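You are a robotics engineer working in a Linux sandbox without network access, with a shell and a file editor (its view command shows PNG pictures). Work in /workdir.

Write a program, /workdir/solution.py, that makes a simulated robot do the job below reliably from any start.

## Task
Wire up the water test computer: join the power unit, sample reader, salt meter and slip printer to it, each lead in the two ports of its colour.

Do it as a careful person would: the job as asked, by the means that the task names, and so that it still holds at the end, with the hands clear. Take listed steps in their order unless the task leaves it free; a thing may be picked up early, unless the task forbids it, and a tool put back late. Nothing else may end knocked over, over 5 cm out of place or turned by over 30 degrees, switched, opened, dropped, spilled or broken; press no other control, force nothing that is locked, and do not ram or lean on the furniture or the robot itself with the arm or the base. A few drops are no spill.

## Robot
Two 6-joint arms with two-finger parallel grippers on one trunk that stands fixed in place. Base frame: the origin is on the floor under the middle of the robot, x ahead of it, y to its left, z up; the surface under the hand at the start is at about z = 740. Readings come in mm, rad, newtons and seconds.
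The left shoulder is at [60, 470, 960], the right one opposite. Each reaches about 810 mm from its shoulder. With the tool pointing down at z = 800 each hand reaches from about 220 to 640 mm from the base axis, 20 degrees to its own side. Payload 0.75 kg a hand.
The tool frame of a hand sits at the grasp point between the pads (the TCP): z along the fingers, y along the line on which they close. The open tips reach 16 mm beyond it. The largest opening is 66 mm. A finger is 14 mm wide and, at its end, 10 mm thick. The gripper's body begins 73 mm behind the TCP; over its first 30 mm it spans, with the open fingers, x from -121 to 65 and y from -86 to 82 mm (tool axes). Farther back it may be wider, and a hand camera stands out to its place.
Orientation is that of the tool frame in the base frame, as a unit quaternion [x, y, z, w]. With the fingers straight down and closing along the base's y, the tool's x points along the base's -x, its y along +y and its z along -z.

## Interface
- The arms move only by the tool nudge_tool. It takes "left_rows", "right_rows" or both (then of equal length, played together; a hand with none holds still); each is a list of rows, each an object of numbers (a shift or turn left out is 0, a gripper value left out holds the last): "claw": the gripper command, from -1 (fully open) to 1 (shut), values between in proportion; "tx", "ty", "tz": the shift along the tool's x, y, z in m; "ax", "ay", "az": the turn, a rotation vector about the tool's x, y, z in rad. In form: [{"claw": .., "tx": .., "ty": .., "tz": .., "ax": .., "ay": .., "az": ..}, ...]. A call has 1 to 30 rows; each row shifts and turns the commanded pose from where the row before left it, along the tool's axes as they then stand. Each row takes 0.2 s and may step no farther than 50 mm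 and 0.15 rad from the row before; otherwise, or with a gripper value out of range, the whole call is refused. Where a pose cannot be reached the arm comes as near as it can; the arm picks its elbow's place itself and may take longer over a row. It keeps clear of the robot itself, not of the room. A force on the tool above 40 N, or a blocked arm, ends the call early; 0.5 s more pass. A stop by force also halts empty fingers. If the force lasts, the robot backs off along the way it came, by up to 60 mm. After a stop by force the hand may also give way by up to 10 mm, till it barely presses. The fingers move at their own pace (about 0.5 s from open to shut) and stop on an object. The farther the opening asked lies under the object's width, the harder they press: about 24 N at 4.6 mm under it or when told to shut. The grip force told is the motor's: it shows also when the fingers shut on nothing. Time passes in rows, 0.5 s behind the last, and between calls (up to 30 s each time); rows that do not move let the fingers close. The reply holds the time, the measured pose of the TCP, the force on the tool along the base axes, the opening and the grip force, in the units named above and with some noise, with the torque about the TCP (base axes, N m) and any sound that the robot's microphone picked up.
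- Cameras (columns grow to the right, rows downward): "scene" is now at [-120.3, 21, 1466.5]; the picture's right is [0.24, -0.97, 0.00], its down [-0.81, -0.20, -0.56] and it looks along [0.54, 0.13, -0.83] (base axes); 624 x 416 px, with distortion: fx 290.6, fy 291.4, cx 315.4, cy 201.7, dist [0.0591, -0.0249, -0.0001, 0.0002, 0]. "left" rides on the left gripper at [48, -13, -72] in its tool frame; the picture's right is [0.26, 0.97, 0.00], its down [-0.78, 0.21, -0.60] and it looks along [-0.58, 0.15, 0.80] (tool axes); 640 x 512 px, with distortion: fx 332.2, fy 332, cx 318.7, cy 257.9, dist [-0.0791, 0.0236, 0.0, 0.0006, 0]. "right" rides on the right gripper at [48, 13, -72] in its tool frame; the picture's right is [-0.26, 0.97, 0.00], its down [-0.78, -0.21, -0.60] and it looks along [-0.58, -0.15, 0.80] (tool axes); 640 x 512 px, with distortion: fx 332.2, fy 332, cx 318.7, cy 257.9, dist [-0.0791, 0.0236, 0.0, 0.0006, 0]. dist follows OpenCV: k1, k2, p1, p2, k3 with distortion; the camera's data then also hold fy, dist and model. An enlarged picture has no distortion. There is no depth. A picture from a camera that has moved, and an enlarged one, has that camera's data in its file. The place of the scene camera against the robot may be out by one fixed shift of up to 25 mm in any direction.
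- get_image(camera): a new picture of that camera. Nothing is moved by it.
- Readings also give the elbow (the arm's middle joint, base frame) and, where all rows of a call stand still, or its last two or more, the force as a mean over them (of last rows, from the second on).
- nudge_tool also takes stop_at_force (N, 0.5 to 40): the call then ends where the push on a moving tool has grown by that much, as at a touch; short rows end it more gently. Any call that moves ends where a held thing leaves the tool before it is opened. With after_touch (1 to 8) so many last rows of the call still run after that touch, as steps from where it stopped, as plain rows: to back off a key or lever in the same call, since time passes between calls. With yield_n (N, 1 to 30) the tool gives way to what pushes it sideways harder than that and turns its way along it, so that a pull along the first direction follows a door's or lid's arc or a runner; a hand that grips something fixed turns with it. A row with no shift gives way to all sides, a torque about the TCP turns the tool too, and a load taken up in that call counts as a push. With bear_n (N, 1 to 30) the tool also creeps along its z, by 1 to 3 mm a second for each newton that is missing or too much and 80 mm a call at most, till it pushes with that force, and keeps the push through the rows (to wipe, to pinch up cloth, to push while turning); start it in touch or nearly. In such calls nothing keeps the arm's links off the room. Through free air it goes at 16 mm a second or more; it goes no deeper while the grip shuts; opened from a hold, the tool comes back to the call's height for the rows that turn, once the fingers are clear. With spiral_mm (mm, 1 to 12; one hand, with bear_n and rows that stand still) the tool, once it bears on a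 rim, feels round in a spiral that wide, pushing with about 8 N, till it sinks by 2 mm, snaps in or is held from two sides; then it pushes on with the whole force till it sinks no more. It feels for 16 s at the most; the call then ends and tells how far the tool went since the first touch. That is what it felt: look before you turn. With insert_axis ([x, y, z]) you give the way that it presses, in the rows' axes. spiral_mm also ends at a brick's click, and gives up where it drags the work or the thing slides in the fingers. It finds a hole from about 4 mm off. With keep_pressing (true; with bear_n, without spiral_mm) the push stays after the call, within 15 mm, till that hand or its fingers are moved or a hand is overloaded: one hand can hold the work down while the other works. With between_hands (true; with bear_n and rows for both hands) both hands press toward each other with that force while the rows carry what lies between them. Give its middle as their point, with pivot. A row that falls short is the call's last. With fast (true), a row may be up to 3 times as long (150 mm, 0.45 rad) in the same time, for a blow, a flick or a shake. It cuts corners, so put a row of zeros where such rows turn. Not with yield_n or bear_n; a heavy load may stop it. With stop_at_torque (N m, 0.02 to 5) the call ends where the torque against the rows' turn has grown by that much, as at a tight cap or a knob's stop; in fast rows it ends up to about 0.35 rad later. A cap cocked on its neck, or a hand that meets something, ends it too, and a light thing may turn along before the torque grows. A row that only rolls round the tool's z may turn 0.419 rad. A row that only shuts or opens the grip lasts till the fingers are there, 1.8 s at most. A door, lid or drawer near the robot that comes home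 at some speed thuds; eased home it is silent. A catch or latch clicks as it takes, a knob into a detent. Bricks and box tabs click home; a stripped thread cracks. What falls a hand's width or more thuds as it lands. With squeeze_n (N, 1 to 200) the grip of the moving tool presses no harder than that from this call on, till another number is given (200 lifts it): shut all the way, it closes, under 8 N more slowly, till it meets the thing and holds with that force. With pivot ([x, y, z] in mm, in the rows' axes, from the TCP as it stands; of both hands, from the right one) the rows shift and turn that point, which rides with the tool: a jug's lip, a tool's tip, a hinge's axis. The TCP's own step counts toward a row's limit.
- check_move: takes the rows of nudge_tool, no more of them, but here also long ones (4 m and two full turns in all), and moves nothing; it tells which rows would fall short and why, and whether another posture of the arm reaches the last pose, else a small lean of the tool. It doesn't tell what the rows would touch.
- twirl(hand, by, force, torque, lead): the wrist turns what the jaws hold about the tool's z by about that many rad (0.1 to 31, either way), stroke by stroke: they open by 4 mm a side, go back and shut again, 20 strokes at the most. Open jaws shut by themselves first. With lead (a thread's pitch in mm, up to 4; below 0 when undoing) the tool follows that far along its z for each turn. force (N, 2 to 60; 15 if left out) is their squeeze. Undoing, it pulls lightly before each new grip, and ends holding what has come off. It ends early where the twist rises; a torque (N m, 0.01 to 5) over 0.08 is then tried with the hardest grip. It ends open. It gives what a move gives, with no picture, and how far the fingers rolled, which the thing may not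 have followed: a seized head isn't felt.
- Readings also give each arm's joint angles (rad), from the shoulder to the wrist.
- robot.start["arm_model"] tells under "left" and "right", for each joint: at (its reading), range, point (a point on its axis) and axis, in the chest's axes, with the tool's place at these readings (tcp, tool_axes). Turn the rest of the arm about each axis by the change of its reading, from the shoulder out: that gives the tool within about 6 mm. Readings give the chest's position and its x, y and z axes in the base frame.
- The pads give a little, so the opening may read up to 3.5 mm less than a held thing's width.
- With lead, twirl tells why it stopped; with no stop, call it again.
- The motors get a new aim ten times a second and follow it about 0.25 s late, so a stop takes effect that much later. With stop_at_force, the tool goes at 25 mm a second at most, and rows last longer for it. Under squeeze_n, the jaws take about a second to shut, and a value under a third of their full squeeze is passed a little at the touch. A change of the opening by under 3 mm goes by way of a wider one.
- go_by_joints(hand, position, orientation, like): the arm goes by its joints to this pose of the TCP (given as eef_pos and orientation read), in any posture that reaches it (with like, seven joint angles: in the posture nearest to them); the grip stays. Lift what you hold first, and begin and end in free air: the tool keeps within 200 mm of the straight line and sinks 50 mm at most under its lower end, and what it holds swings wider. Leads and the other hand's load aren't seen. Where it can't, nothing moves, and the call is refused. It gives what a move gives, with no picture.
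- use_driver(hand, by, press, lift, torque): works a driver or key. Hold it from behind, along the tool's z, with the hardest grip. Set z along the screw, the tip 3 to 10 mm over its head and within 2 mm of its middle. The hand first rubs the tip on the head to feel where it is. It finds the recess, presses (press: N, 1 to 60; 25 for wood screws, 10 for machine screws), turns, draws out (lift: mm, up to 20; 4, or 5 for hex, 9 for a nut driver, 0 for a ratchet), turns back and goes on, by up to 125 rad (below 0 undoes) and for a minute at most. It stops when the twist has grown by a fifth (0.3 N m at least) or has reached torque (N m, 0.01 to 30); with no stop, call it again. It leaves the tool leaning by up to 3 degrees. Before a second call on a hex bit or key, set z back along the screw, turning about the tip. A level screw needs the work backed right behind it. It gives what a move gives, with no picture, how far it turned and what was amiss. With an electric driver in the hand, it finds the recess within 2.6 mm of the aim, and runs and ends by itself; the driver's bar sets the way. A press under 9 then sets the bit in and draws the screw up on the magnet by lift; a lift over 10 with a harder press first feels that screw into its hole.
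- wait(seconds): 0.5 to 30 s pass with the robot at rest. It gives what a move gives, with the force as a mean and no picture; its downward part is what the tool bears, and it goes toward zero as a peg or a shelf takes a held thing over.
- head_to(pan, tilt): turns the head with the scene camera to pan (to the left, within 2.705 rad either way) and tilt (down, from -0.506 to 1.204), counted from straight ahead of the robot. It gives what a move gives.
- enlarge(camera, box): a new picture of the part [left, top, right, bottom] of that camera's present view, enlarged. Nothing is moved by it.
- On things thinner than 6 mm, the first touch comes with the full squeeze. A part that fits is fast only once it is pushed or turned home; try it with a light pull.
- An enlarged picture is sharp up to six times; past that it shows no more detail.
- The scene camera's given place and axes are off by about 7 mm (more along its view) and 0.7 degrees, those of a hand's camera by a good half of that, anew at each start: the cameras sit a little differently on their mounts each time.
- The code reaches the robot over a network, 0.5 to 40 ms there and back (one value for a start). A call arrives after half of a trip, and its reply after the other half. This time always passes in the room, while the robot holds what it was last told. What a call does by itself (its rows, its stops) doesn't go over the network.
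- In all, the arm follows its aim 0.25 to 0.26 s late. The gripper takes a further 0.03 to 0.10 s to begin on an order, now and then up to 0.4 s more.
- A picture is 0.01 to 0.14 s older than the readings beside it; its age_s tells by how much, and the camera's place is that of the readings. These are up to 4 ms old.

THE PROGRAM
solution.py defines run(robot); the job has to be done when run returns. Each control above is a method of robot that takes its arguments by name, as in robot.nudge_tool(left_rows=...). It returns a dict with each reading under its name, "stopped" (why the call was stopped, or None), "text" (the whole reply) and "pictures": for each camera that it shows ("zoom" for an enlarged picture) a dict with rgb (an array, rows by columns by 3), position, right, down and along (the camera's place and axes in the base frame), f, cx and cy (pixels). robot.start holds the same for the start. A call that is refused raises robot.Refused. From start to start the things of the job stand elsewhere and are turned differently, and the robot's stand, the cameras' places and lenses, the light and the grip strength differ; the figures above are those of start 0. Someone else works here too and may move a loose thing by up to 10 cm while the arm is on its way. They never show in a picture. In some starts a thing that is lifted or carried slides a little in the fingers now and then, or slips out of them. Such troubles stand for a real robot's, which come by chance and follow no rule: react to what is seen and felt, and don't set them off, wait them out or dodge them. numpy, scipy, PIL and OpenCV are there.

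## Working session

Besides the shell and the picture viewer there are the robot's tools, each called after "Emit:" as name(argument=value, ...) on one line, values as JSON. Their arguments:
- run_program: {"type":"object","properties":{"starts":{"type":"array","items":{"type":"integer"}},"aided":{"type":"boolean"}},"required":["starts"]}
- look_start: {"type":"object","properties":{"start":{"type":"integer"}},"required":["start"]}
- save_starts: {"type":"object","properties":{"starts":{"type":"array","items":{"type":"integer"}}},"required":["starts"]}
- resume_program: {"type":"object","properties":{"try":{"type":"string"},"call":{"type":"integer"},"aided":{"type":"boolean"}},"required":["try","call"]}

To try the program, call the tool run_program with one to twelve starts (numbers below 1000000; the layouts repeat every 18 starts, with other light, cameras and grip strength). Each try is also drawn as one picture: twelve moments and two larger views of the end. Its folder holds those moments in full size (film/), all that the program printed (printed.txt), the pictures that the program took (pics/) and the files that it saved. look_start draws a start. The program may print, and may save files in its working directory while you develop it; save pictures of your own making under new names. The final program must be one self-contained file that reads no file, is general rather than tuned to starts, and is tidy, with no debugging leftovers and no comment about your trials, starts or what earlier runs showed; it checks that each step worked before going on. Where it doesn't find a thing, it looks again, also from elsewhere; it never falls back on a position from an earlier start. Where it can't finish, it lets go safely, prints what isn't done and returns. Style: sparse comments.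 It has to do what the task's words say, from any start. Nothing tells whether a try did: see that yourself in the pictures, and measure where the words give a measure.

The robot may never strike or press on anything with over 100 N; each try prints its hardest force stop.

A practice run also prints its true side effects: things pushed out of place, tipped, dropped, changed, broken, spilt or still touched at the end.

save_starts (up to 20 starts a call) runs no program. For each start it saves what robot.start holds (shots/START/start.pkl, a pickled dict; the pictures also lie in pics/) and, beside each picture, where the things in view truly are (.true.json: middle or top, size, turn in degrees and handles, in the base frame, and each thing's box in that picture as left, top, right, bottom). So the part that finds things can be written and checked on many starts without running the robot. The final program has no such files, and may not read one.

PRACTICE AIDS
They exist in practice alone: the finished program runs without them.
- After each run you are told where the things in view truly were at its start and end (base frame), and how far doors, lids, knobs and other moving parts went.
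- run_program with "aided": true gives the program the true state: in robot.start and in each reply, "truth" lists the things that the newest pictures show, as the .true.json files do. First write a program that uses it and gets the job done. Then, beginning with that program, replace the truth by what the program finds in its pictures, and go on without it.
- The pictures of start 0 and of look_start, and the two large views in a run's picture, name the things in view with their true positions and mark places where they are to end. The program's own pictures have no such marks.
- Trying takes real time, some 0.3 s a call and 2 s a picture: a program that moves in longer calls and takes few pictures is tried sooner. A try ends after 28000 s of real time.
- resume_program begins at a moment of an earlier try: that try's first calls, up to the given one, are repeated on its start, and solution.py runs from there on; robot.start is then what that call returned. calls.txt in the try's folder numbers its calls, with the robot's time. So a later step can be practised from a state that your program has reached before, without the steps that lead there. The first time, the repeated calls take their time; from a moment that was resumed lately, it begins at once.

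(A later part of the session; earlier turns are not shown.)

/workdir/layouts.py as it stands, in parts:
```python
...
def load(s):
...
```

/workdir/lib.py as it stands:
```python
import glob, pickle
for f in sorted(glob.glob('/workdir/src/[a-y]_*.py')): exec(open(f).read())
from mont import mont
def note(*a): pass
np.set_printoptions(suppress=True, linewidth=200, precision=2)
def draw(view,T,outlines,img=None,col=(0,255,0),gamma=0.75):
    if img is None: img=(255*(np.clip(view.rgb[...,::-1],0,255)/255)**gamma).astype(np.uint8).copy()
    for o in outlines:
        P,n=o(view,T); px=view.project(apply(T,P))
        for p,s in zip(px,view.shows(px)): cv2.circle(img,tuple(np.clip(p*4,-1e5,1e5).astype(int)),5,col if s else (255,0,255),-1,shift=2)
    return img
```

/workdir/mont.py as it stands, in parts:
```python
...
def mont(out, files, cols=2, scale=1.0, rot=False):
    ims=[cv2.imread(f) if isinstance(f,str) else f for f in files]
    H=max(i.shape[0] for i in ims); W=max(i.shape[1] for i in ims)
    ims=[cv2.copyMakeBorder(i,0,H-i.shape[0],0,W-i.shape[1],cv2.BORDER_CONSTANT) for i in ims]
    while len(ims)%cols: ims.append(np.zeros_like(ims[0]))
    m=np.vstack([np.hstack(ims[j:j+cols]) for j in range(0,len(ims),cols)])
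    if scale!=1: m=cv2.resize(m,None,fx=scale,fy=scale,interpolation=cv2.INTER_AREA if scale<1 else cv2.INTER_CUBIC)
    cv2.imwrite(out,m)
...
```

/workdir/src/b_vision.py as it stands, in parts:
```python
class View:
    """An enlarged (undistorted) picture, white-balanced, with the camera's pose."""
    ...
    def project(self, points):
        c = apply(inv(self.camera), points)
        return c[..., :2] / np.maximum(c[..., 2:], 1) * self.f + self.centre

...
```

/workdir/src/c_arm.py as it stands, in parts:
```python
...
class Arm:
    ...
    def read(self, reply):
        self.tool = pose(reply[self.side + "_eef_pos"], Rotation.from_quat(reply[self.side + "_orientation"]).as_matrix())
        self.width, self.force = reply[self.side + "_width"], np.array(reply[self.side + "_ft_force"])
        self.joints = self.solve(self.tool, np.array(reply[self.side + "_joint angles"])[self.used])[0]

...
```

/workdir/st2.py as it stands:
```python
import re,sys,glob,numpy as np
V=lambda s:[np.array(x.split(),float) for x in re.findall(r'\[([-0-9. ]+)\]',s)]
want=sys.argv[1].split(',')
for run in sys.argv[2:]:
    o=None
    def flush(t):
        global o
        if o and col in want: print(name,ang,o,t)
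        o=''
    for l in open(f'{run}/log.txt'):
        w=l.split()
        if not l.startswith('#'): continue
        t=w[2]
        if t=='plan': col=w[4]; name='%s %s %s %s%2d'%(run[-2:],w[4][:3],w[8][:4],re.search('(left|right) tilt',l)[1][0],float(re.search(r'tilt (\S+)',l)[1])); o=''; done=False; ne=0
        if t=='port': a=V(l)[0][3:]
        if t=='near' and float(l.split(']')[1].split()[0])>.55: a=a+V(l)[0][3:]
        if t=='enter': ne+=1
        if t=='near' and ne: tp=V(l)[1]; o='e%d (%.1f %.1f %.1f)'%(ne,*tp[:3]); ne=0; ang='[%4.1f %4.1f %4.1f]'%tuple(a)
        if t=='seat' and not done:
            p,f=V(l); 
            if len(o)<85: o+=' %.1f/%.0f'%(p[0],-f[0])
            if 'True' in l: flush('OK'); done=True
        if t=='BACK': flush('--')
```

View /workdir/v/m.png

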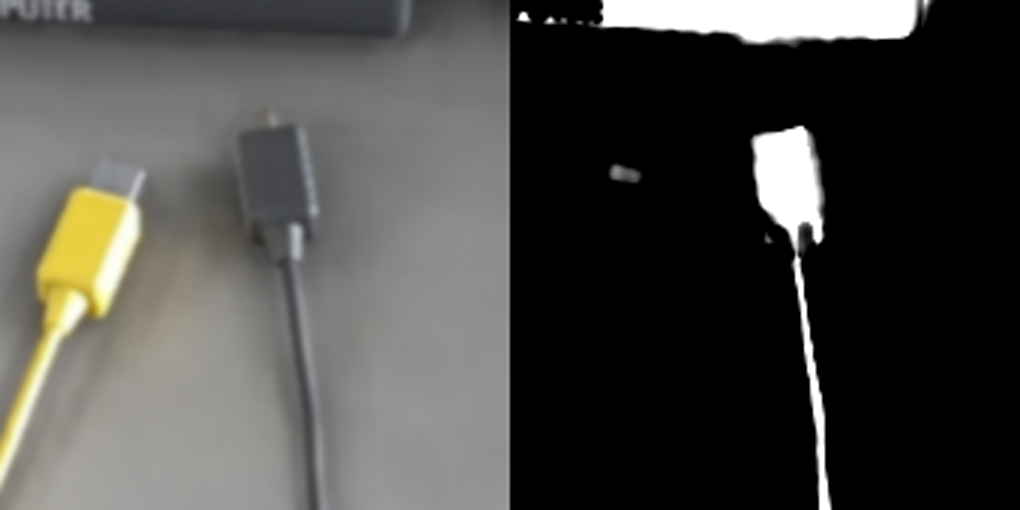

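```bash
cd /workdir && for r in 59 79; do echo == $r; grep -E " plan |^Trouble|TOW|TOPPLE|CAME|MOVED|untangle|not moved|pop|thud|leaves|left the" runs/021_start$r/log.txt | sed 's/the \([a-z]*\) port of the /\1>/; s/\.00//g' | cut -c1-140 | uniq -f1 | head -40; done; python3 st2.py yellow runs/021_*;  python3 st2.py black runs/021_*
```

```text
== 59
#34 p2 plan red>computer <422 -179 747 y9> right tilt 20 cost 15.28 spot <316 -186 747 y0> wish
#51 p4 plan red>computer <322 -181 747 y15> right tilt 14 cost 14.49 spot <316 -186 747 y0> wish
#51 p4 not moved red>computer 22.24
#52 p4 plan red>salt meter <448 -328 747 y9> right tilt 26 cost 7.27 spot None 
#84 p12 plan blue>computer <401 291 747 y6> left tilt 14 cost 27.44 spot <316 228 747 y-18> wish
#95 p14 TOW
#107 p16 !! ['stopped in row 7 (left hand): the held thing left the tool']
Trouble: the plug slipped out of the fingers.
#114 p16 plan black>power unit <487 266 747 y-30> left tilt 20 cost 15.43 spot <460 228 747 y-18> wish
#132 p18 plan blue>sample reader <388 444 747 y3> left tilt 14 cost 1.94 spot None 
#171 p28 untangle () -103.13
#172 p28 plan yellow>computer <411 28 747 y12> right tilt 38 cost 2.44 spot None 
#210 p36 plan black>computer <411 133 747 y-30> left tilt 20 cost 0.04 spot None 
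#246 p45 plan black>power unit <458 232 747 y-27> left tilt 20 cost 0.57 spot None 
#280 p53 plan red>computer <327 -157 747 y23> right tilt 14 cost 13.89 spot <316 -168 747 y0> wish
#280 p53 not moved red>computer 25.01
#281 p53 plan yellow>slip printer <440 -122 747 y12> right tilt 20 cost 0.04 spot None 
#313 p61 plan blue>computer <373 231 747 y-36> left tilt 20 cost 23.78 spot None 
Trouble: the plug did not snap into blue>computer.
#388 p78 plan blue>computer <426 12 747 y-39> left tilt 38 cost 10.35 spot None 
#425 p87 plan red>computer <370 -170 747 y42> right tilt 14 cost 23 spot <352 -24 747 y18> 
#443 p89 plan red>computer <321 -4 747 y48> left tilt 20 cost 3.81 spot None 
Trouble: yellow>slip printer is not where it was.
== 79
#49 p6 plan red>computer <256 -231 747 y-6> right tilt -15 cost 13.02 spot <232 -132 747 y0> wish
#76 p12 plan red>salt meter <243 -379 747 y-9> right tilt 0 cost 14.10 spot <292 -276 747 y0> 
#103 p18 plan red>salt meter <286 -265 747 y6> right tilt 14 cost 1.46 spot None 
#149 p30 plan blue>computer <388 136 747 y6> left tilt 20 cost 35.54 spot <364 84 747 y-18> wish
#177 p36 plan blue>computer <363 76 747 y-18> left tilt 14 cost 36.20 spot <280 48 747 y0> wish
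#205 p42 plan blue>sample reader <376 292 747 y6> left tilt 26 cost 0.38 spot None 
#260 p56 untangle () 66.29
#261 p56 plan black>computer <295 5 747 y-3> left tilt 20 cost 0.04 spot None 
#309 p69 plan yellow>computer <368 34 747 y-36> left tilt 14 cost 20.38 spot <364 30 747 y0> 
#318 p71 !! ['stopped in row 7 (left hand): the held thing left the tool']
Trouble: the plug slipped out of the fingers.
#335 p75 plan yellow>computer <349 72 747 y-30> left tilt 20 cost 20.05 spot <316 102 747 y18> 
#363 p81 plan yellow>computer <311 98 747 y15> right tilt 26 cost 5.02 spot None 
#411 p94 plan black>power unit <314 171 747 y-27> left tilt 14 cost 0.14 spot None 
#454 p106 plan yellow>slip printer <274 -91 747 y-15> right tilt 0 cost 12.64 spot <364 -150 747 y0> 
#481 p112 plan yellow>slip printer <356 -141 747 y-9> right tilt 14 cost 0.52 spot None 
#524 p124 plan blue>computer <299 -148 747 y-81> left tilt 38 cost 6.80 spot None 
#570 p136 plan red>computer <236 -123 747 y3> right tilt -15 cost 14.73 spot <280 -42 747 y0> 
#587 p138 plan red>computer <277 -32 747 y6> left tilt 14 cost 7.26 spot None 
59 yel comp r38 [-0.9 -0.9  7.0] e8 (9.6 0.3 -0.7) 11.6/20 12.5/22 16.3/20 OK
59 yel slip r20 [-0.2 -0.8  2.6] e2 (7.6 -0.2 -0.1) 8.9/19 11.2/21 14.1/23 OK
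63 yel comp r44 [ 1.5 -0.1  2.7] e3 (6.9 0.1 0.4) 10.1/20 13.0/16 15.1/-1 OK
63 yel slip r14 [ 0.9  1.8 -1.6] e2 (6.5 0.2 -0.4) 8.1/20 9.7/18 11.3/21 12.8/21 OK
69 yel comp r44 [ 0.5 -1.3 -3.5] e3 (7.9 0.2 -0.1) 10.9/22 11.4/22 12.4/-2 13.3/4 14.7/21 OK
69 yel slip r14 [ 1.3  1.9 -7.8] e4 (8.2 0.0 -0.4) 9.3/22 9.8/24 10.2/26 12.4/24 14.1/28 OK
73 yel comp l38 [ 0.9 -1.7 -3.4] e3 (9.4 0.3 -0.6) 11.1/22 12.4/21 13.9/20 OK
73 yel slip r20 [-3.0 -0.1 -0.2] e3 (8.2 0.1 -0.8) 9.3/21 9.8/20 11.2/22 11.8/28 13.3/26 14.0/29 15.3/11 16.3/26 18.8/24 --
73 yel slip r20 [-2.8 -0.9 -0.5] e3 (9.1 -0.0 -1.2) 12.4/16 12.7/23 12.9/30 13.8/30 18.4/15 --
73 yel slip r20 [-3.1 -0.2 -1.3] e6 (7.7 0.1 -1.0) 9.2/17 9.8/17 11.7/25 12.5/26 12.7/2 13.7/10 13.7/26 11.9/-3 13.9/16 --
73 yel slip r14 [-3.2 -0.0  0.4] e3 (7.6 0.1 -0.5) 8.2/18 9.1/19 10.2/23 12.0/22 12.6/32 13.1/12 11.0/1 12.9/2 13.4/34 OK
75 yel comp r20 [-2.0 -0.1  1.6] e10 (7.1 -0.0 -2.4) 8.8/13 10.3/19 10.9/23 11.4/24 12.9/24 14.9/23 OK
75 yel slip r20 [-1.8  1.0  3.8] e3 (8.5 0.1 -0.7) 11.6/20 13.3/20 OK
79 yel comp r26 [ 0.8  0.2  1.4] e3 (7.9 -0.1 -1.0) 9.9/14 10.3/19 11.1/20 12.9/18 14.4/20 OK
79 yel slip r14 [ 0.2 -1.1  1.2] e2 (7.4 0.0 -1.1) 9.7/17 12.3/19 14.6/20 OK
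59 bla comp l20 [-0.0  1.1 -0.2] e3 (6.4 0.1 -0.8) 7.1/24 8.1/23 9.0/23 11.5/24 OK
59 bla powe l20 [ 0.0  0.1 13.7] e4 (6.2 0.4 -0.9) 6.6/20 7.4/22 11.0/21 OK
63 bla comp l20 [ 0.0 -0.7 -0.0] e2 (6.5 0.3 -1.8) 9.5/24 11.5/23 OK
63 bla powe l20 [ 0.0  0.7 -3.2] e3 (6.3 0.6 -1.5) 7.1/22 8.7/26 9.1/29 8.9/-0 9.5/12 8.0/-3 9.7/15 9.3/-1 7.6/-3 --
63 bla powe l20 [ 0.0  1.8 -3.4] e2 (6.6 0.6 -1.8) 7.9/27 8.0/32 8.1/35 7.9/-1 9.0/12 8.6/0 6.7/-6 9.0/7 8.8/0 6.8/-5 --
63 bla powe l20 [ 0.0  2.2 -3.0] e3 (7.3 0.6 -2.0) 8.2/26 8.4/33 8.4/36 8.1/-0 9.3/13 8.8/0 6.8/-7 9.4/6 9.2/-0 6.7/-5 --
63 bla powe l26 [ 0.0  1.0 -0.4] e3 (7.8 0.5 -1.1) 10.9/20 12.5/27 OK
63 bla comp l20 [ 0.0 -0.6 -0.3] e3 (7.3 0.3 -1.7) 7.7/24 10.8/21 OK
69 bla comp l20 [ 0.0 -0.2 -0.9] e2 (5.9 0.4 -1.5) 9.4/17 11.4/19 13.1/25 OK
69 bla powe l14 [ 0.0 -1.7  4.7] e4 (6.3 0.2 -1.2) 7.4/22 9.8/20 OK
73 bla comp l20 [-0.0  1.0 -0.8] e2 (6.8 0.5 -1.6) 11.4/20 OK
75 bla comp l32 [ 0.0  0.9 -2.3] e3 (7.1 -0.0 -1.1) 7.7/21 9.9/19 11.9/21 OK
75 bla powe l26 [ 0.0  1.8  2.2] e3 (6.8 0.3 -1.2) 9.6/20 12.3/21 OK
79 bla comp l20 [ 0.0 -0.3 -2.8] e4 (6.7 0.4 -2.1) 7.9/12 8.2/14 12.0/20 OK
79 bla powe l14 [ 0.0  1.3 -4.9] e3 (6.3 0.3 -1.7) 9.2/18 11.4/19 OK
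```

```bash
cd /workdir && cat ba.py | head -30
```

```text
# before/after scene strips round the moves that match a pattern
import pickle,cv2,numpy as np,glob,re,sys
from lib import *
def strip(run,call,after):
    ns=sorted(int(f[-7:-4]) if f[-8]=='s' else int(f[-8:-4]) for f in glob.glob(f'runs/{run}/dbg/s*.pkl'))
    ns=[n for n in ns if n>call][:3] if after else [n for n in ns if n<call][-3:]
    xs=np.arange(620,180,-1.25); ys=np.arange(560,-520,-1.25)
    P=np.stack(np.meshgrid(xs,ys,[748],indexing='ij'),-1)[:,:,0]
    out=np.zeros(P.shape[:2]+(3,),np.float32)
    for n in ns:
        p=pickle.load(open(f'runs/{run}/dbg/s{n:03d}.pkl','rb')); v=View(p); px=v.project(P).astype(np.float32)
        im=cv2.remap(v.rgb,px,None,cv2.INTER_LINEAR); m=im.min(2)>0
        m=cv2.erode(m.astype(np.uint8),np.ones((3,3)))>0; out[m]=im[m]
    im=(255*(np.clip(out[...,::-1],0,255)/255)**0.75).astype(np.uint8).copy()
    cv2.putText(im,f'{run} {call}{"+" if after else "-"}',(3,18),0,0.7,(0,255,255),2); return im
if __name__=='__main__':
    pat=sys.argv[1]; ims=[]; a,b=map(int,sys.argv[2].split(':'))
    for run in sys.argv[3:]:
        c=[int(l[1:].split()[0]) for l in open(f'runs/{run}/log.txt') if re.search('plan '+pat,l)]
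        if c: ims+=[strip(run,c[0],0)[40:,a:b],strip(run,c[-1],1)[40:,a:b]]
    for i,im in enumerate(ims): ims[i]=im=im.copy(); cv2.putText(im,sys.argv[3+i//2],(3,18),0,0.7,(0,255,255),2)
    mont('v/m.png',ims,4,0.65)
```

```bash
cd /workdir && cat > sq.py <<'E'
# sq.py run [from to]: top-down strips of the surveys before each plan
from ba import *
run=sys.argv[1]; a,b=(int(x) for x in sys.argv[2:4]) if len(sys.argv)>2 else (0,9999)
ims=[];last=None
def strip2(call):
    ns=sorted(int(f.split('/s')[-1][:-4]) for f in glob.glob(f'runs/{run}/dbg/s*.pkl')); ns=[n for n in ns if n<call][-3:]
    vs=[View(pickle.load(open(f'runs/{run}/dbg/s{n:03d}.pkl','rb'))) for n in ns]
    P=np.stack(np.meshgrid(np.arange(X+50,X-290,-2.),np.arange(Y+490,Y-470,-2.),[748],indexing='ij'),-1)[:,:,0]
    out=np.zeros(P.shape[:2]+(3,),np.float32)
    for v in vs:
        im=cv2.remap(v.rgb,v.project(P).astype(np.float32),None,cv2.INTER_LINEAR); m=cv2.erode((im.min(2)>0).astype(np.uint8),np.ones((3,3)))>0; out[m]=im[m]
    return ns[0],(255*(np.clip(out[...,::-1],0,255)/255)**0.65).astype(np.uint8).copy()
L=open(f'runs/{run}/log.txt').read().split('\n')
p=np.array(re.findall(r'<(\S+) (\S+) \S+ y',[l for l in L if ' ports (' in l][0]),float); X=np.median(p[:,0]); Y=np.median(p[:,1])
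px=lambda x,y:(int((Y+490-y)/2),int((X+50-x)/2))
for l in L:
    if ' plan ' not in l: continue
    c=int(l.split()[0][1:])
    if not a<=c<=b: continue
    n,im=strip2(c)
    if n==last: ims.pop()
    last=n; q=np.array(re.findall(r'<(\S+) (\S+) \S+ y',l),float); w=l.split()
    cv2.circle(im,px(*q[0]),12,(0,255,0),1)
    if len(q)>1: cv2.arrowedLine(im,px(*q[0]),px(*q[1]),(0,255,0),1,tipLength=.1)
    cv2.putText(im,f'{c} {w[4]} {w[8][:5]}',(3,165),0,.5,(0,255,255),1); ims.append(im)
mont('v/m.png',ims[:18],3,1)
E
python3 sq.py 021_start59; cp v/m.png v/m1.png; python3 sq.py 021_start79; cp v/m.png v/m2.png
```

```text
(no output)
```

View /workdir/v/m1.png

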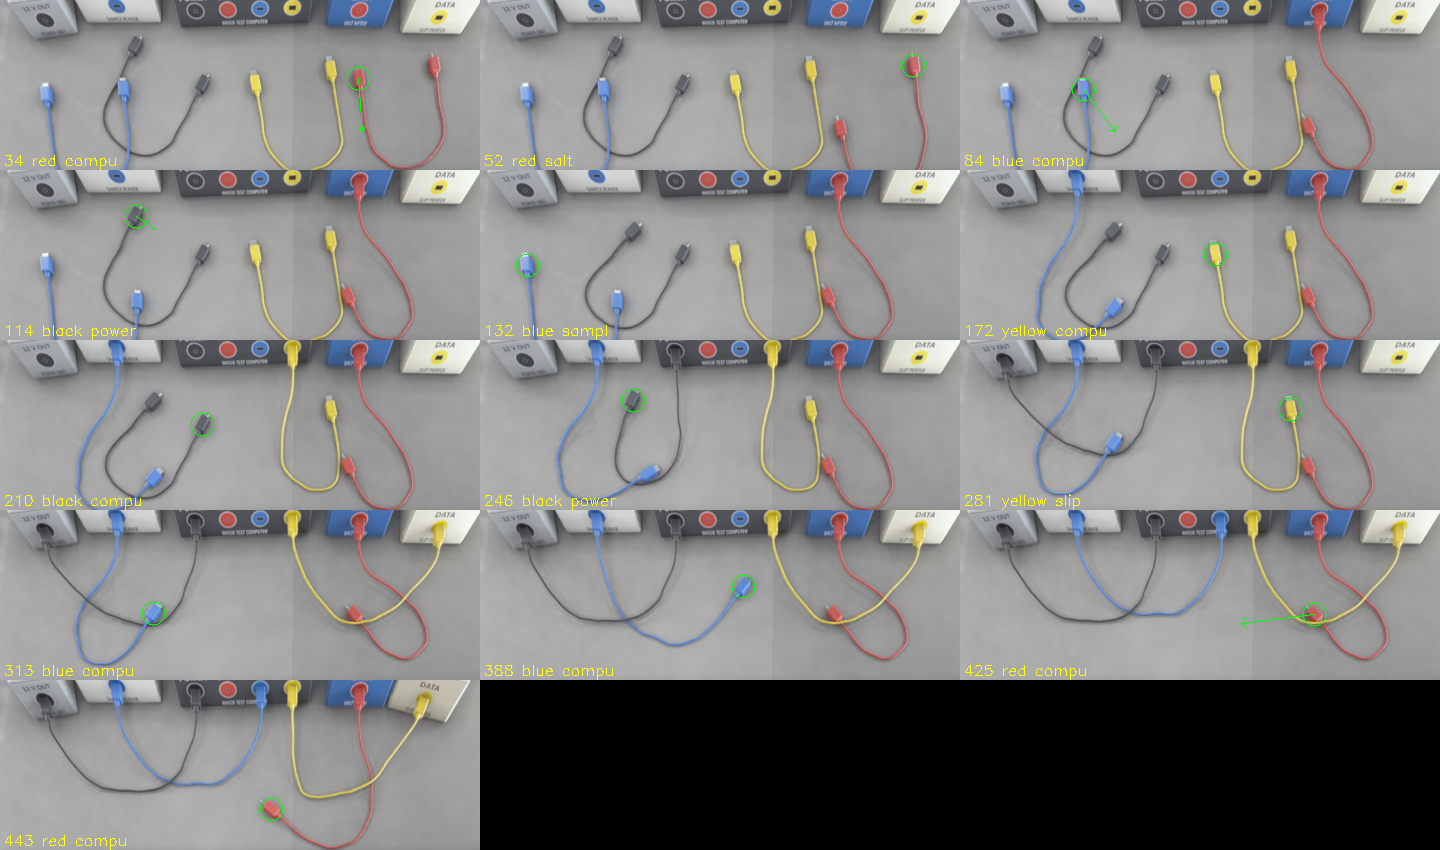

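View /workdir/v/m2.png

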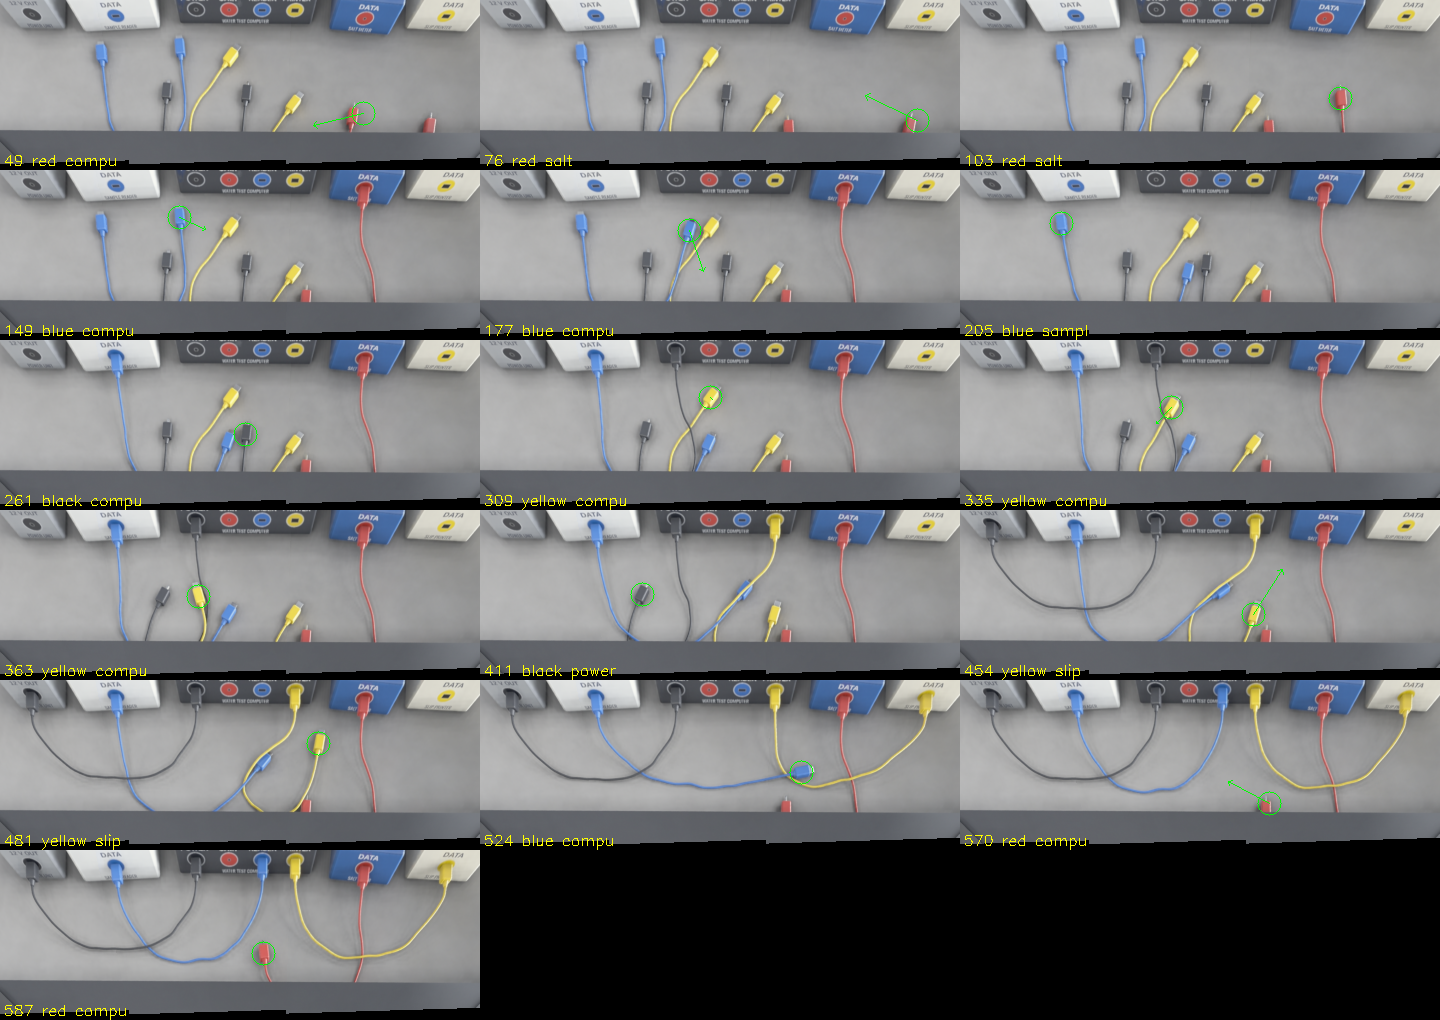

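```bash
cd /workdir; wc -l src/*.py; cat build.sh; cat src/a_geom.py; cat src/c_arm.py
```

```text
  120 src/a_geom.py
  466 src/b_vision.py
  216 src/c_arm.py
  208 src/d_bench.py
  336 src/e_hands.py
  239 src/f_job.py
   92 src/z_debug.py
 1677 total
#!/bin/bash
cd /workdir; cat src/[a-y]_*.py src/z_debug.py > solution.py; python3 -m py_compile solution.py
"""Wires up the water test computer: eight plugs into the ports of their colours."""
import itertools

import cv2
import numpy as np
from scipy import ndimage
from scipy.spatial.transform import Rotation

TABLE = 740.0
DEVICES = {"black": "power unit", "blue": "sample reader", "red": "salt meter", "yellow": "slip printer"}
COLOURS = tuple(DEVICES)
DEVICE_TOP = {"black": 826, "blue": 843, "red": 820, "yellow": 870}
COMPUTER_TOP = 815
# The plate that the arms stand on.
PLATE_FRONT, PLATE_UNDERSIDE, PLATE_TOP = 181, 790, 850

# Plug frame: origin in the middle of the body, x toward the pin, z up.
BODY = np.array([15.0, 9.0, 7.5])
BODY_ROUND = 2.9
BOOT = ((-15.0, 4.87), (-25.0, 3.13))
PIN = {"black": (10.0, 2.3, 2.3), "red": (14.0, 1.8, 1.8), "blue": (9.0, 6.0, 2.3), "yellow": (13.0, 6.0, 4.0)}
FLAT_PINS = ("blue", "yellow")

# Port frame: origin in the middle of the hole's mouth, x into the device, z up.
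DISC = 15.0
PORT_HEIGHT = 40.0
HOLE = {"black": (3.2, 3.2), "red": (2.2, 2.2), "blue": (6.5, 2.8), "yellow": (6.5, 4.5)}

# Finger corners as (x, outward from the pad, z) in the tool frame: at the tip, and 40 mm behind it.
FINGER = np.array([[5, 0, 16], [-5, 0, 16], [5, 1.5, 16], [-5, 1.5, 16],
                   [12.8, 3.7, -24], [-19, 3.7, -24], [12.8, 19.5, -24], [-12.8, 19.5, -24]])
HAND = np.array([(x, y, z) for z, xs in ((-73, np.linspace(-121, 65, 13)), (-125, (-121, 75)))
                 for x in xs for y in (-86, -30, 30, 86)])

# Points round a lying plug that the fingers may pass, by (x, y, z) in its frame.
AROUND = np.stack(np.meshgrid(np.arange(-30, 40.0), np.arange(-14, 15), np.arange(0, 31, 5), indexing="ij"), -1)

# Points at a lead's height all over the table.
MAP_STEP = 1.5
MAP = np.stack(np.meshgrid(np.arange(100, 620, MAP_STEP), np.arange(-600, 660, MAP_STEP), [TABLE + 3], indexing="ij"), -1)[:, :, 0]


class Trouble(Exception):
    """A step did not work out."""


def pose(position=(0, 0, 0), axes=None):
    T = np.eye(4)
    T[:3, 3] = position
    if axes is not None:
        T[:3, :3] = axes
    return T


def turn(x=0.0, y=0.0, z=0.0):
    return pose(axes=Rotation.from_euler("xyz", [x, y, z], degrees=True).as_matrix())


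def shift(x=0.0, y=0.0, z=0.0):
    return pose((x, y, z))


def inv(T):
    return pose(-T[:3, :3].T @ T[:3, 3], T[:3, :3].T)


def apply(T, points):
    if T.ndim > 2:
        return points @ T[:, :3, :3].transpose(0, 2, 1) + T[:, None, :3, 3]
    return np.asarray(points, float) @ T[:3, :3].T + T[:3, 3]


def to_vector(T):
    return np.r_[T[:3, 3], Rotation.from_matrix(T[:3, :3]).as_rotvec()]


def from_vector(v):
    return pose(v[:3], Rotation.from_rotvec(v[3:]).as_matrix())


def heading(T):
    return np.degrees(np.arctan2(T[..., 1, 0], T[..., 0, 0]))


def wrap(degrees):
    return (degrees + 180) % 360 - 180


def unit(v):
    return v / np.maximum(np.linalg.norm(v, axis=-1, keepdims=True), 1e-9)


def hand_axes(yaw, tilt):
    """Fingers down, leaning forward by tilt toward the heading yaw."""
    return turn(z=yaw) @ turn(y=180 - tilt)


def ring(count):
    angles = np.arange(count) * 2 * np.pi / count
    return np.column_stack([np.cos(angles), np.sin(angles)])


def corners(half):
    return np.array(list(itertools.product((-1, 1), repeat=3))) * np.asarray(half, float)


def raised(T, height):
    return shift(z=height) @ T


def level(T):
    return pose(T[:3, 3]) @ turn(z=heading(T))


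def distance(a, b):
    return np.linalg.norm(a[..., :3, 3] - b[..., :3, 3], axis=-1)


def excess(x):
    return np.maximum(x, 0) ** 2


PARK = (290, 480, 980)
CRUISE, OVERHEAD, LANE = 818.0, 885.0, 65.0


class Arm:
    """One arm: kinematics, moves that allow for the joints' friction, and its camera."""

    def __init__(self, robot, side):
        self.robot, self.side = robot, side
        self.sign = 1 if side == "left" else -1
        model, chest = robot.start["arm_model"][side], np.array(robot.start["chest position"])
        self.used = [i for i, axis in enumerate(model["axis"]) if np.any(axis)]
        self.zero, self.limits, self.axes, self.points = (
            np.array(model[key], float)[self.used] for key in ("at", "range", "axis", "point"))
        self.axes, self.points = unit(self.axes), self.points + chest
        self.zero_tool = pose(model["tcp"] + chest, Rotation.from_matrix(np.transpose(model["tool_axes"])).as_matrix())
        self.links = np.linalg.norm(np.diff([*self.points[[1, 2, 4]], self.zero_tool[:3, 3]], axis=0), axis=1)
        self.lens = robot.start["pictures"][side]
        self.mount = None
        # From the scene camera's frame to the frame of this arm's readings.
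        self.frame = np.eye(4)
        self.front = np.inf
        self.held, self.snapped = None, False
        self.read(robot.start)
        self.command = self.tool

    def forward(self, joints):
        T, axes, points = np.eye(4), [], []
        for axis, point, angle in zip(self.axes, self.points, joints - self.zero):
            axes.append(T[:3, :3] @ axis)
            points.append(apply(T, point))
            R = cv2.Rodrigues(axis * angle)[0]
            T = T @ pose(point - R @ point, R)
        T = T @ self.zero_tool
        return T, np.vstack([np.cross(axes, T[:3, 3] - points).T, np.transpose(axes)])

    def solve(self, target, seed=None):
        """Joint angles for a tool pose, and by how many mm they miss it."""
        joints = np.array(self.joints if seed is None else seed, float)
        weight = np.repeat([1, 200], 3)
        for _ in range(40):
            T, J = self.forward(joints)
            miss = np.r_[target[:3, 3] - T[:3, 3], cv2.Rodrigues(target[:3, :3] @ T[:3, :3].T)[0].ravel()] * weight
            if np.linalg.norm(miss) < 0.01:
                break
            J = J * weight[:, None]
            step = J.T @ np.linalg.solve(J @ J.T + 9 * np.eye(6), miss)
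            joints = np.clip(joints + step * min(1, 0.4 / np.abs(step).max()), *self.limits.T)
        return joints, np.linalg.norm(miss)

    def stretch(self, tools):
        """The wrist's distance from the shoulder, as a share of the most that it can be."""
        wrist = tools[..., :3, 3] - self.links[2] * tools[..., :3, 2]
        return np.linalg.norm(wrist - self.points[1], axis=-1) / self.links[:2].sum()

    def strain(self, tools):
        """How awkward these tool poses are for the joints and for the plate that the arms stand on."""
        upper, fore, hand = self.links
        along = tools[:, :3, 2]
        way = tools[:, :3, 3] - hand * along - self.points[1]
        span, out = np.linalg.norm(way, axis=1), unit(way * [1, 1, 0])
        slope = np.arcsin(way[:, 2] / span) - np.arccos(np.clip((span ** 2 + fore ** 2 - upper ** 2) / (2 * span * fore), -1, 1))
        outward, sideways = np.sum(along * out, 1), np.abs(np.cross(out, along)[:, 2])
        ahead = outward * np.cos(slope) + along[:, 2] * np.sin(slope)
        bend = outward * np.sin(slope) - along[:, 2] * np.cos(slope)
        yaw = wrap(heading(tools) + 180)
        roll = np.maximum(np.abs(yaw - np.degrees(np.arctan2(out[:, 1], out[:, 0]))), np.abs(yaw) + 20)
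        body = apply(tools, HAND)
        plate = np.minimum(PLATE_FRONT + 9 - body[..., 0], PLATE_TOP - body[..., 2]).max(1)
        return (excess((self.stretch(tools) - 0.92) / 0.018) + excess((0.3 - bend - 0.5 * sideways) / 0.08)
                + excess((-0.2 - ahead) / 0.06) + excess((roll - 105) / 14) + excess(plate / 5))

    def read(self, reply):
        self.tool = pose(reply[self.side + "_eef_pos"], Rotation.from_quat(reply[self.side + "_orientation"]).as_matrix())
        self.width, self.force = reply[self.side + "_width"], np.array(reply[self.side + "_ft_force"])
        self.joints = self.solve(self.tool, np.array(reply[self.side + "_joint angles"])[self.used])[0]

    def lead(self):
        """How far each joint's command is ahead of the joint."""
        return self.solve(self.command)[0] - self.joints

    def band(self, tool):
        """The leads (falling, rising) within which friction keeps each joint still."""
        reach = np.linalg.norm(tool[:2, 3] - self.points[1, :2])
        return np.array([[-3, -13 - 0.032 * reach, -8, -2.7, -5, -3], [3, 7, 6, 2.7, 5, 3]]) / 1000

    def rows(self, path, pace=25.0):
        rows, last = [], self.command
        for target in path:
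            start, swing = last, to_vector(inv(last) @ target)[3:]
            way = target[:3, 3] - start[:3, 3]
            count = int(max(np.linalg.norm(way) / pace, np.linalg.norm(swing) / max(0.12, pace / 400))) + 1
            for share in np.arange(1, count + 1) / count:
                now = pose(start[:3, 3] + share * way, start[:3, :3] @ Rotation.from_rotvec(share * swing).as_matrix())
                step = to_vector(inv(last) @ now) / [1000, 1000, 1000, 1, 1, 1]
                rows.append(dict(zip(("tx", "ty", "tz", "ax", "ay", "az"), step.tolist())))
                last = now
        return rows

    def can_follow(self, path):
        try:
            return "fall short" not in self.robot.check_move(**{self.side + "_rows": self.rows(path, 250)[:30]})["text"]
        except self.robot.Refused:
            return False

    def send(self, rows, **options):
        try:
            reply = self.robot.nudge_tool(**{self.side + "_rows": rows}, **options)
        except self.robot.Refused as refusal:
            raise Trouble(f"the {self.side} arm refused a move: {refusal}")
        self.read(reply)
        self.snapped |= "snap" in "".join(line for line in reply["text"].splitlines() if "heard" in line)
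        if reply["stopped"] or "commanded pose" in reply["text"]:
            self.command = self.tool
        if self.held is not None and self.width < 11:
            self.held = None
            raise Trouble("the plug slipped out of the fingers")
        return reply["stopped"]

    def drive(self, path, pace=25.0, opening=None, rest=0):
        """Commands these poses in turn, as they are."""
        rows = self.rows(path, pace) + [{}] * rest
        if opening is not None:
            rows[0]["claw"] = 1 - opening / 33
        self.command = path[-1]
        for first in range(0, len(rows), 30):
            stopped = self.send(rows[first:first + 30])
            if stopped:
                raise Trouble(f"the {self.side} arm was stopped: {stopped}")

    def move(self, *targets, pace=25.0, opening=None, rest=0, free=True):
        """Moves through these poses, commanding each joint beyond its goal by its friction band."""
        path, goal, lead = [], self.joints, self.lead()
        for target in targets:
            before, goal = goal, self.solve(target, goal)[0]
            band = self.band(target)
            lead = np.where(np.abs(goal - before) < 0.0008, np.clip(lead, *band), np.where(goal > before, band[1], band[0]))
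            path.append(target @ inv(self.forward(goal)[0]) @ self.forward(goal + lead)[0])
        self.drive(path, pace, opening, rest)
        if distance(self.tool, targets[-1]) > 30:
            self.command = self.tool
            raise Trouble(f"the {self.side} arm fell short")
        if free:
            # The true command is never told; what the joints did shows where it must be.
            lead, way = self.lead(), self.joints - before
            moved = (np.abs(way) > 0.003) & (way * (goal - before) > 0)
            likely = np.where(moved, np.where(way > 0, band[1], band[0]), np.clip(lead, *band))
            self.command = (self.command @ inv(self.forward(self.joints + lead)[0])
                            @ self.forward(self.joints + lead + 0.75 * (likely - lead))[0])

    def settle(self, target, tolerance, tries=3):
        """Moves to the pose and corrects till the miss along each base axis is within tolerance."""
        for _ in range(tries):
            self.move(target, rest=2)
            note("miss", self.tool[:3, 3] - target[:3, 3])
            if np.all(np.abs(self.tool[:3, 3] - target[:3, 3]) < tolerance):
                return

    def travel(self, target, opening=None):
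        """Goes there at a height that clears the leads, and along a lane that clears the devices."""
        ends = [raised(T, max(0, CRUISE - T[2, 3])) for T in (self.tool, target)]
        lane = []
        if abs(target[1, 3] - self.tool[1, 3]) > 25:
            for T in ends:
                T = shift(min(0, self.front - LANE - T[0, 3])) @ T
                body = apply(T, HAND)
                lane.append(raised(T, np.max(OVERHEAD - body[body[:, 0] > self.front - 10, 2], initial=0)))
        path = [self.tool]
        for T in (ends[0], *lane, ends[1]):
            if min(distance(T, path[-1]), distance(T, target)) > 4:
                path.append(T)
        self.move(*path[1:], target, pace=35, opening=opening)

    def park(self):
        home = pose(np.multiply(PARK, (1, self.sign, 1))) @ hand_axes(0, 0)
        if distance(self.tool, home) > 25:
            self.travel(home)

    def grip(self, opening):
        if opening:
            self.held = None
        return self.send([{"claw": 1 - opening / 33}])

    def picture(self, box):
        return self.robot.enlarge(camera=self.side, box=[int(v) for v in box])["pictures"]["zoom"]

    def calibrate(self):
        """Finds where the camera truly sits from how it sees the fingers against the table."""
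        best = -1
        for yaw in (0, -45, 45):
            self.move(pose((330, 200 * self.sign, 905)) @ hand_axes(yaw, -10), pace=40, opening=34)
            shots = []
            for opening in (34, 66):
                self.grip(opening)
                view = View(self.picture((120, 80, 520, 400)))
                view.camera = inv(self.tool) @ view.given
                shots.append((view, self.width))
            mount, support = fit_mount(shots)
            note("calibration", self.side, support, to_vector(inv(view.camera) @ mount))
            if support > best:
                best, self.mount = support, mount
            if best > 0.85:
                return

    def look(self, point, radius):
        """A view round this point, so many mm to each side, with the fingers masked."""
        c = apply(inv(self.tool @ self.mount), point)
        size = np.array(self.lens["rgb"].shape[1::-1])
        scale = self.lens["f"] / max(c[2], 30)
        half = size / 2 * np.clip(2 * radius * scale / size[1], 1 / 6, 1)
        middle = np.clip(c[:2] * scale + [self.lens["cx"], self.lens["cy"]], half, size - half)
        view = View(self.picture(np.r_[middle - half, middle + half]), self.tool @ self.mount)
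        view.hide_fingers(self.tool, self.width)
        return view
```

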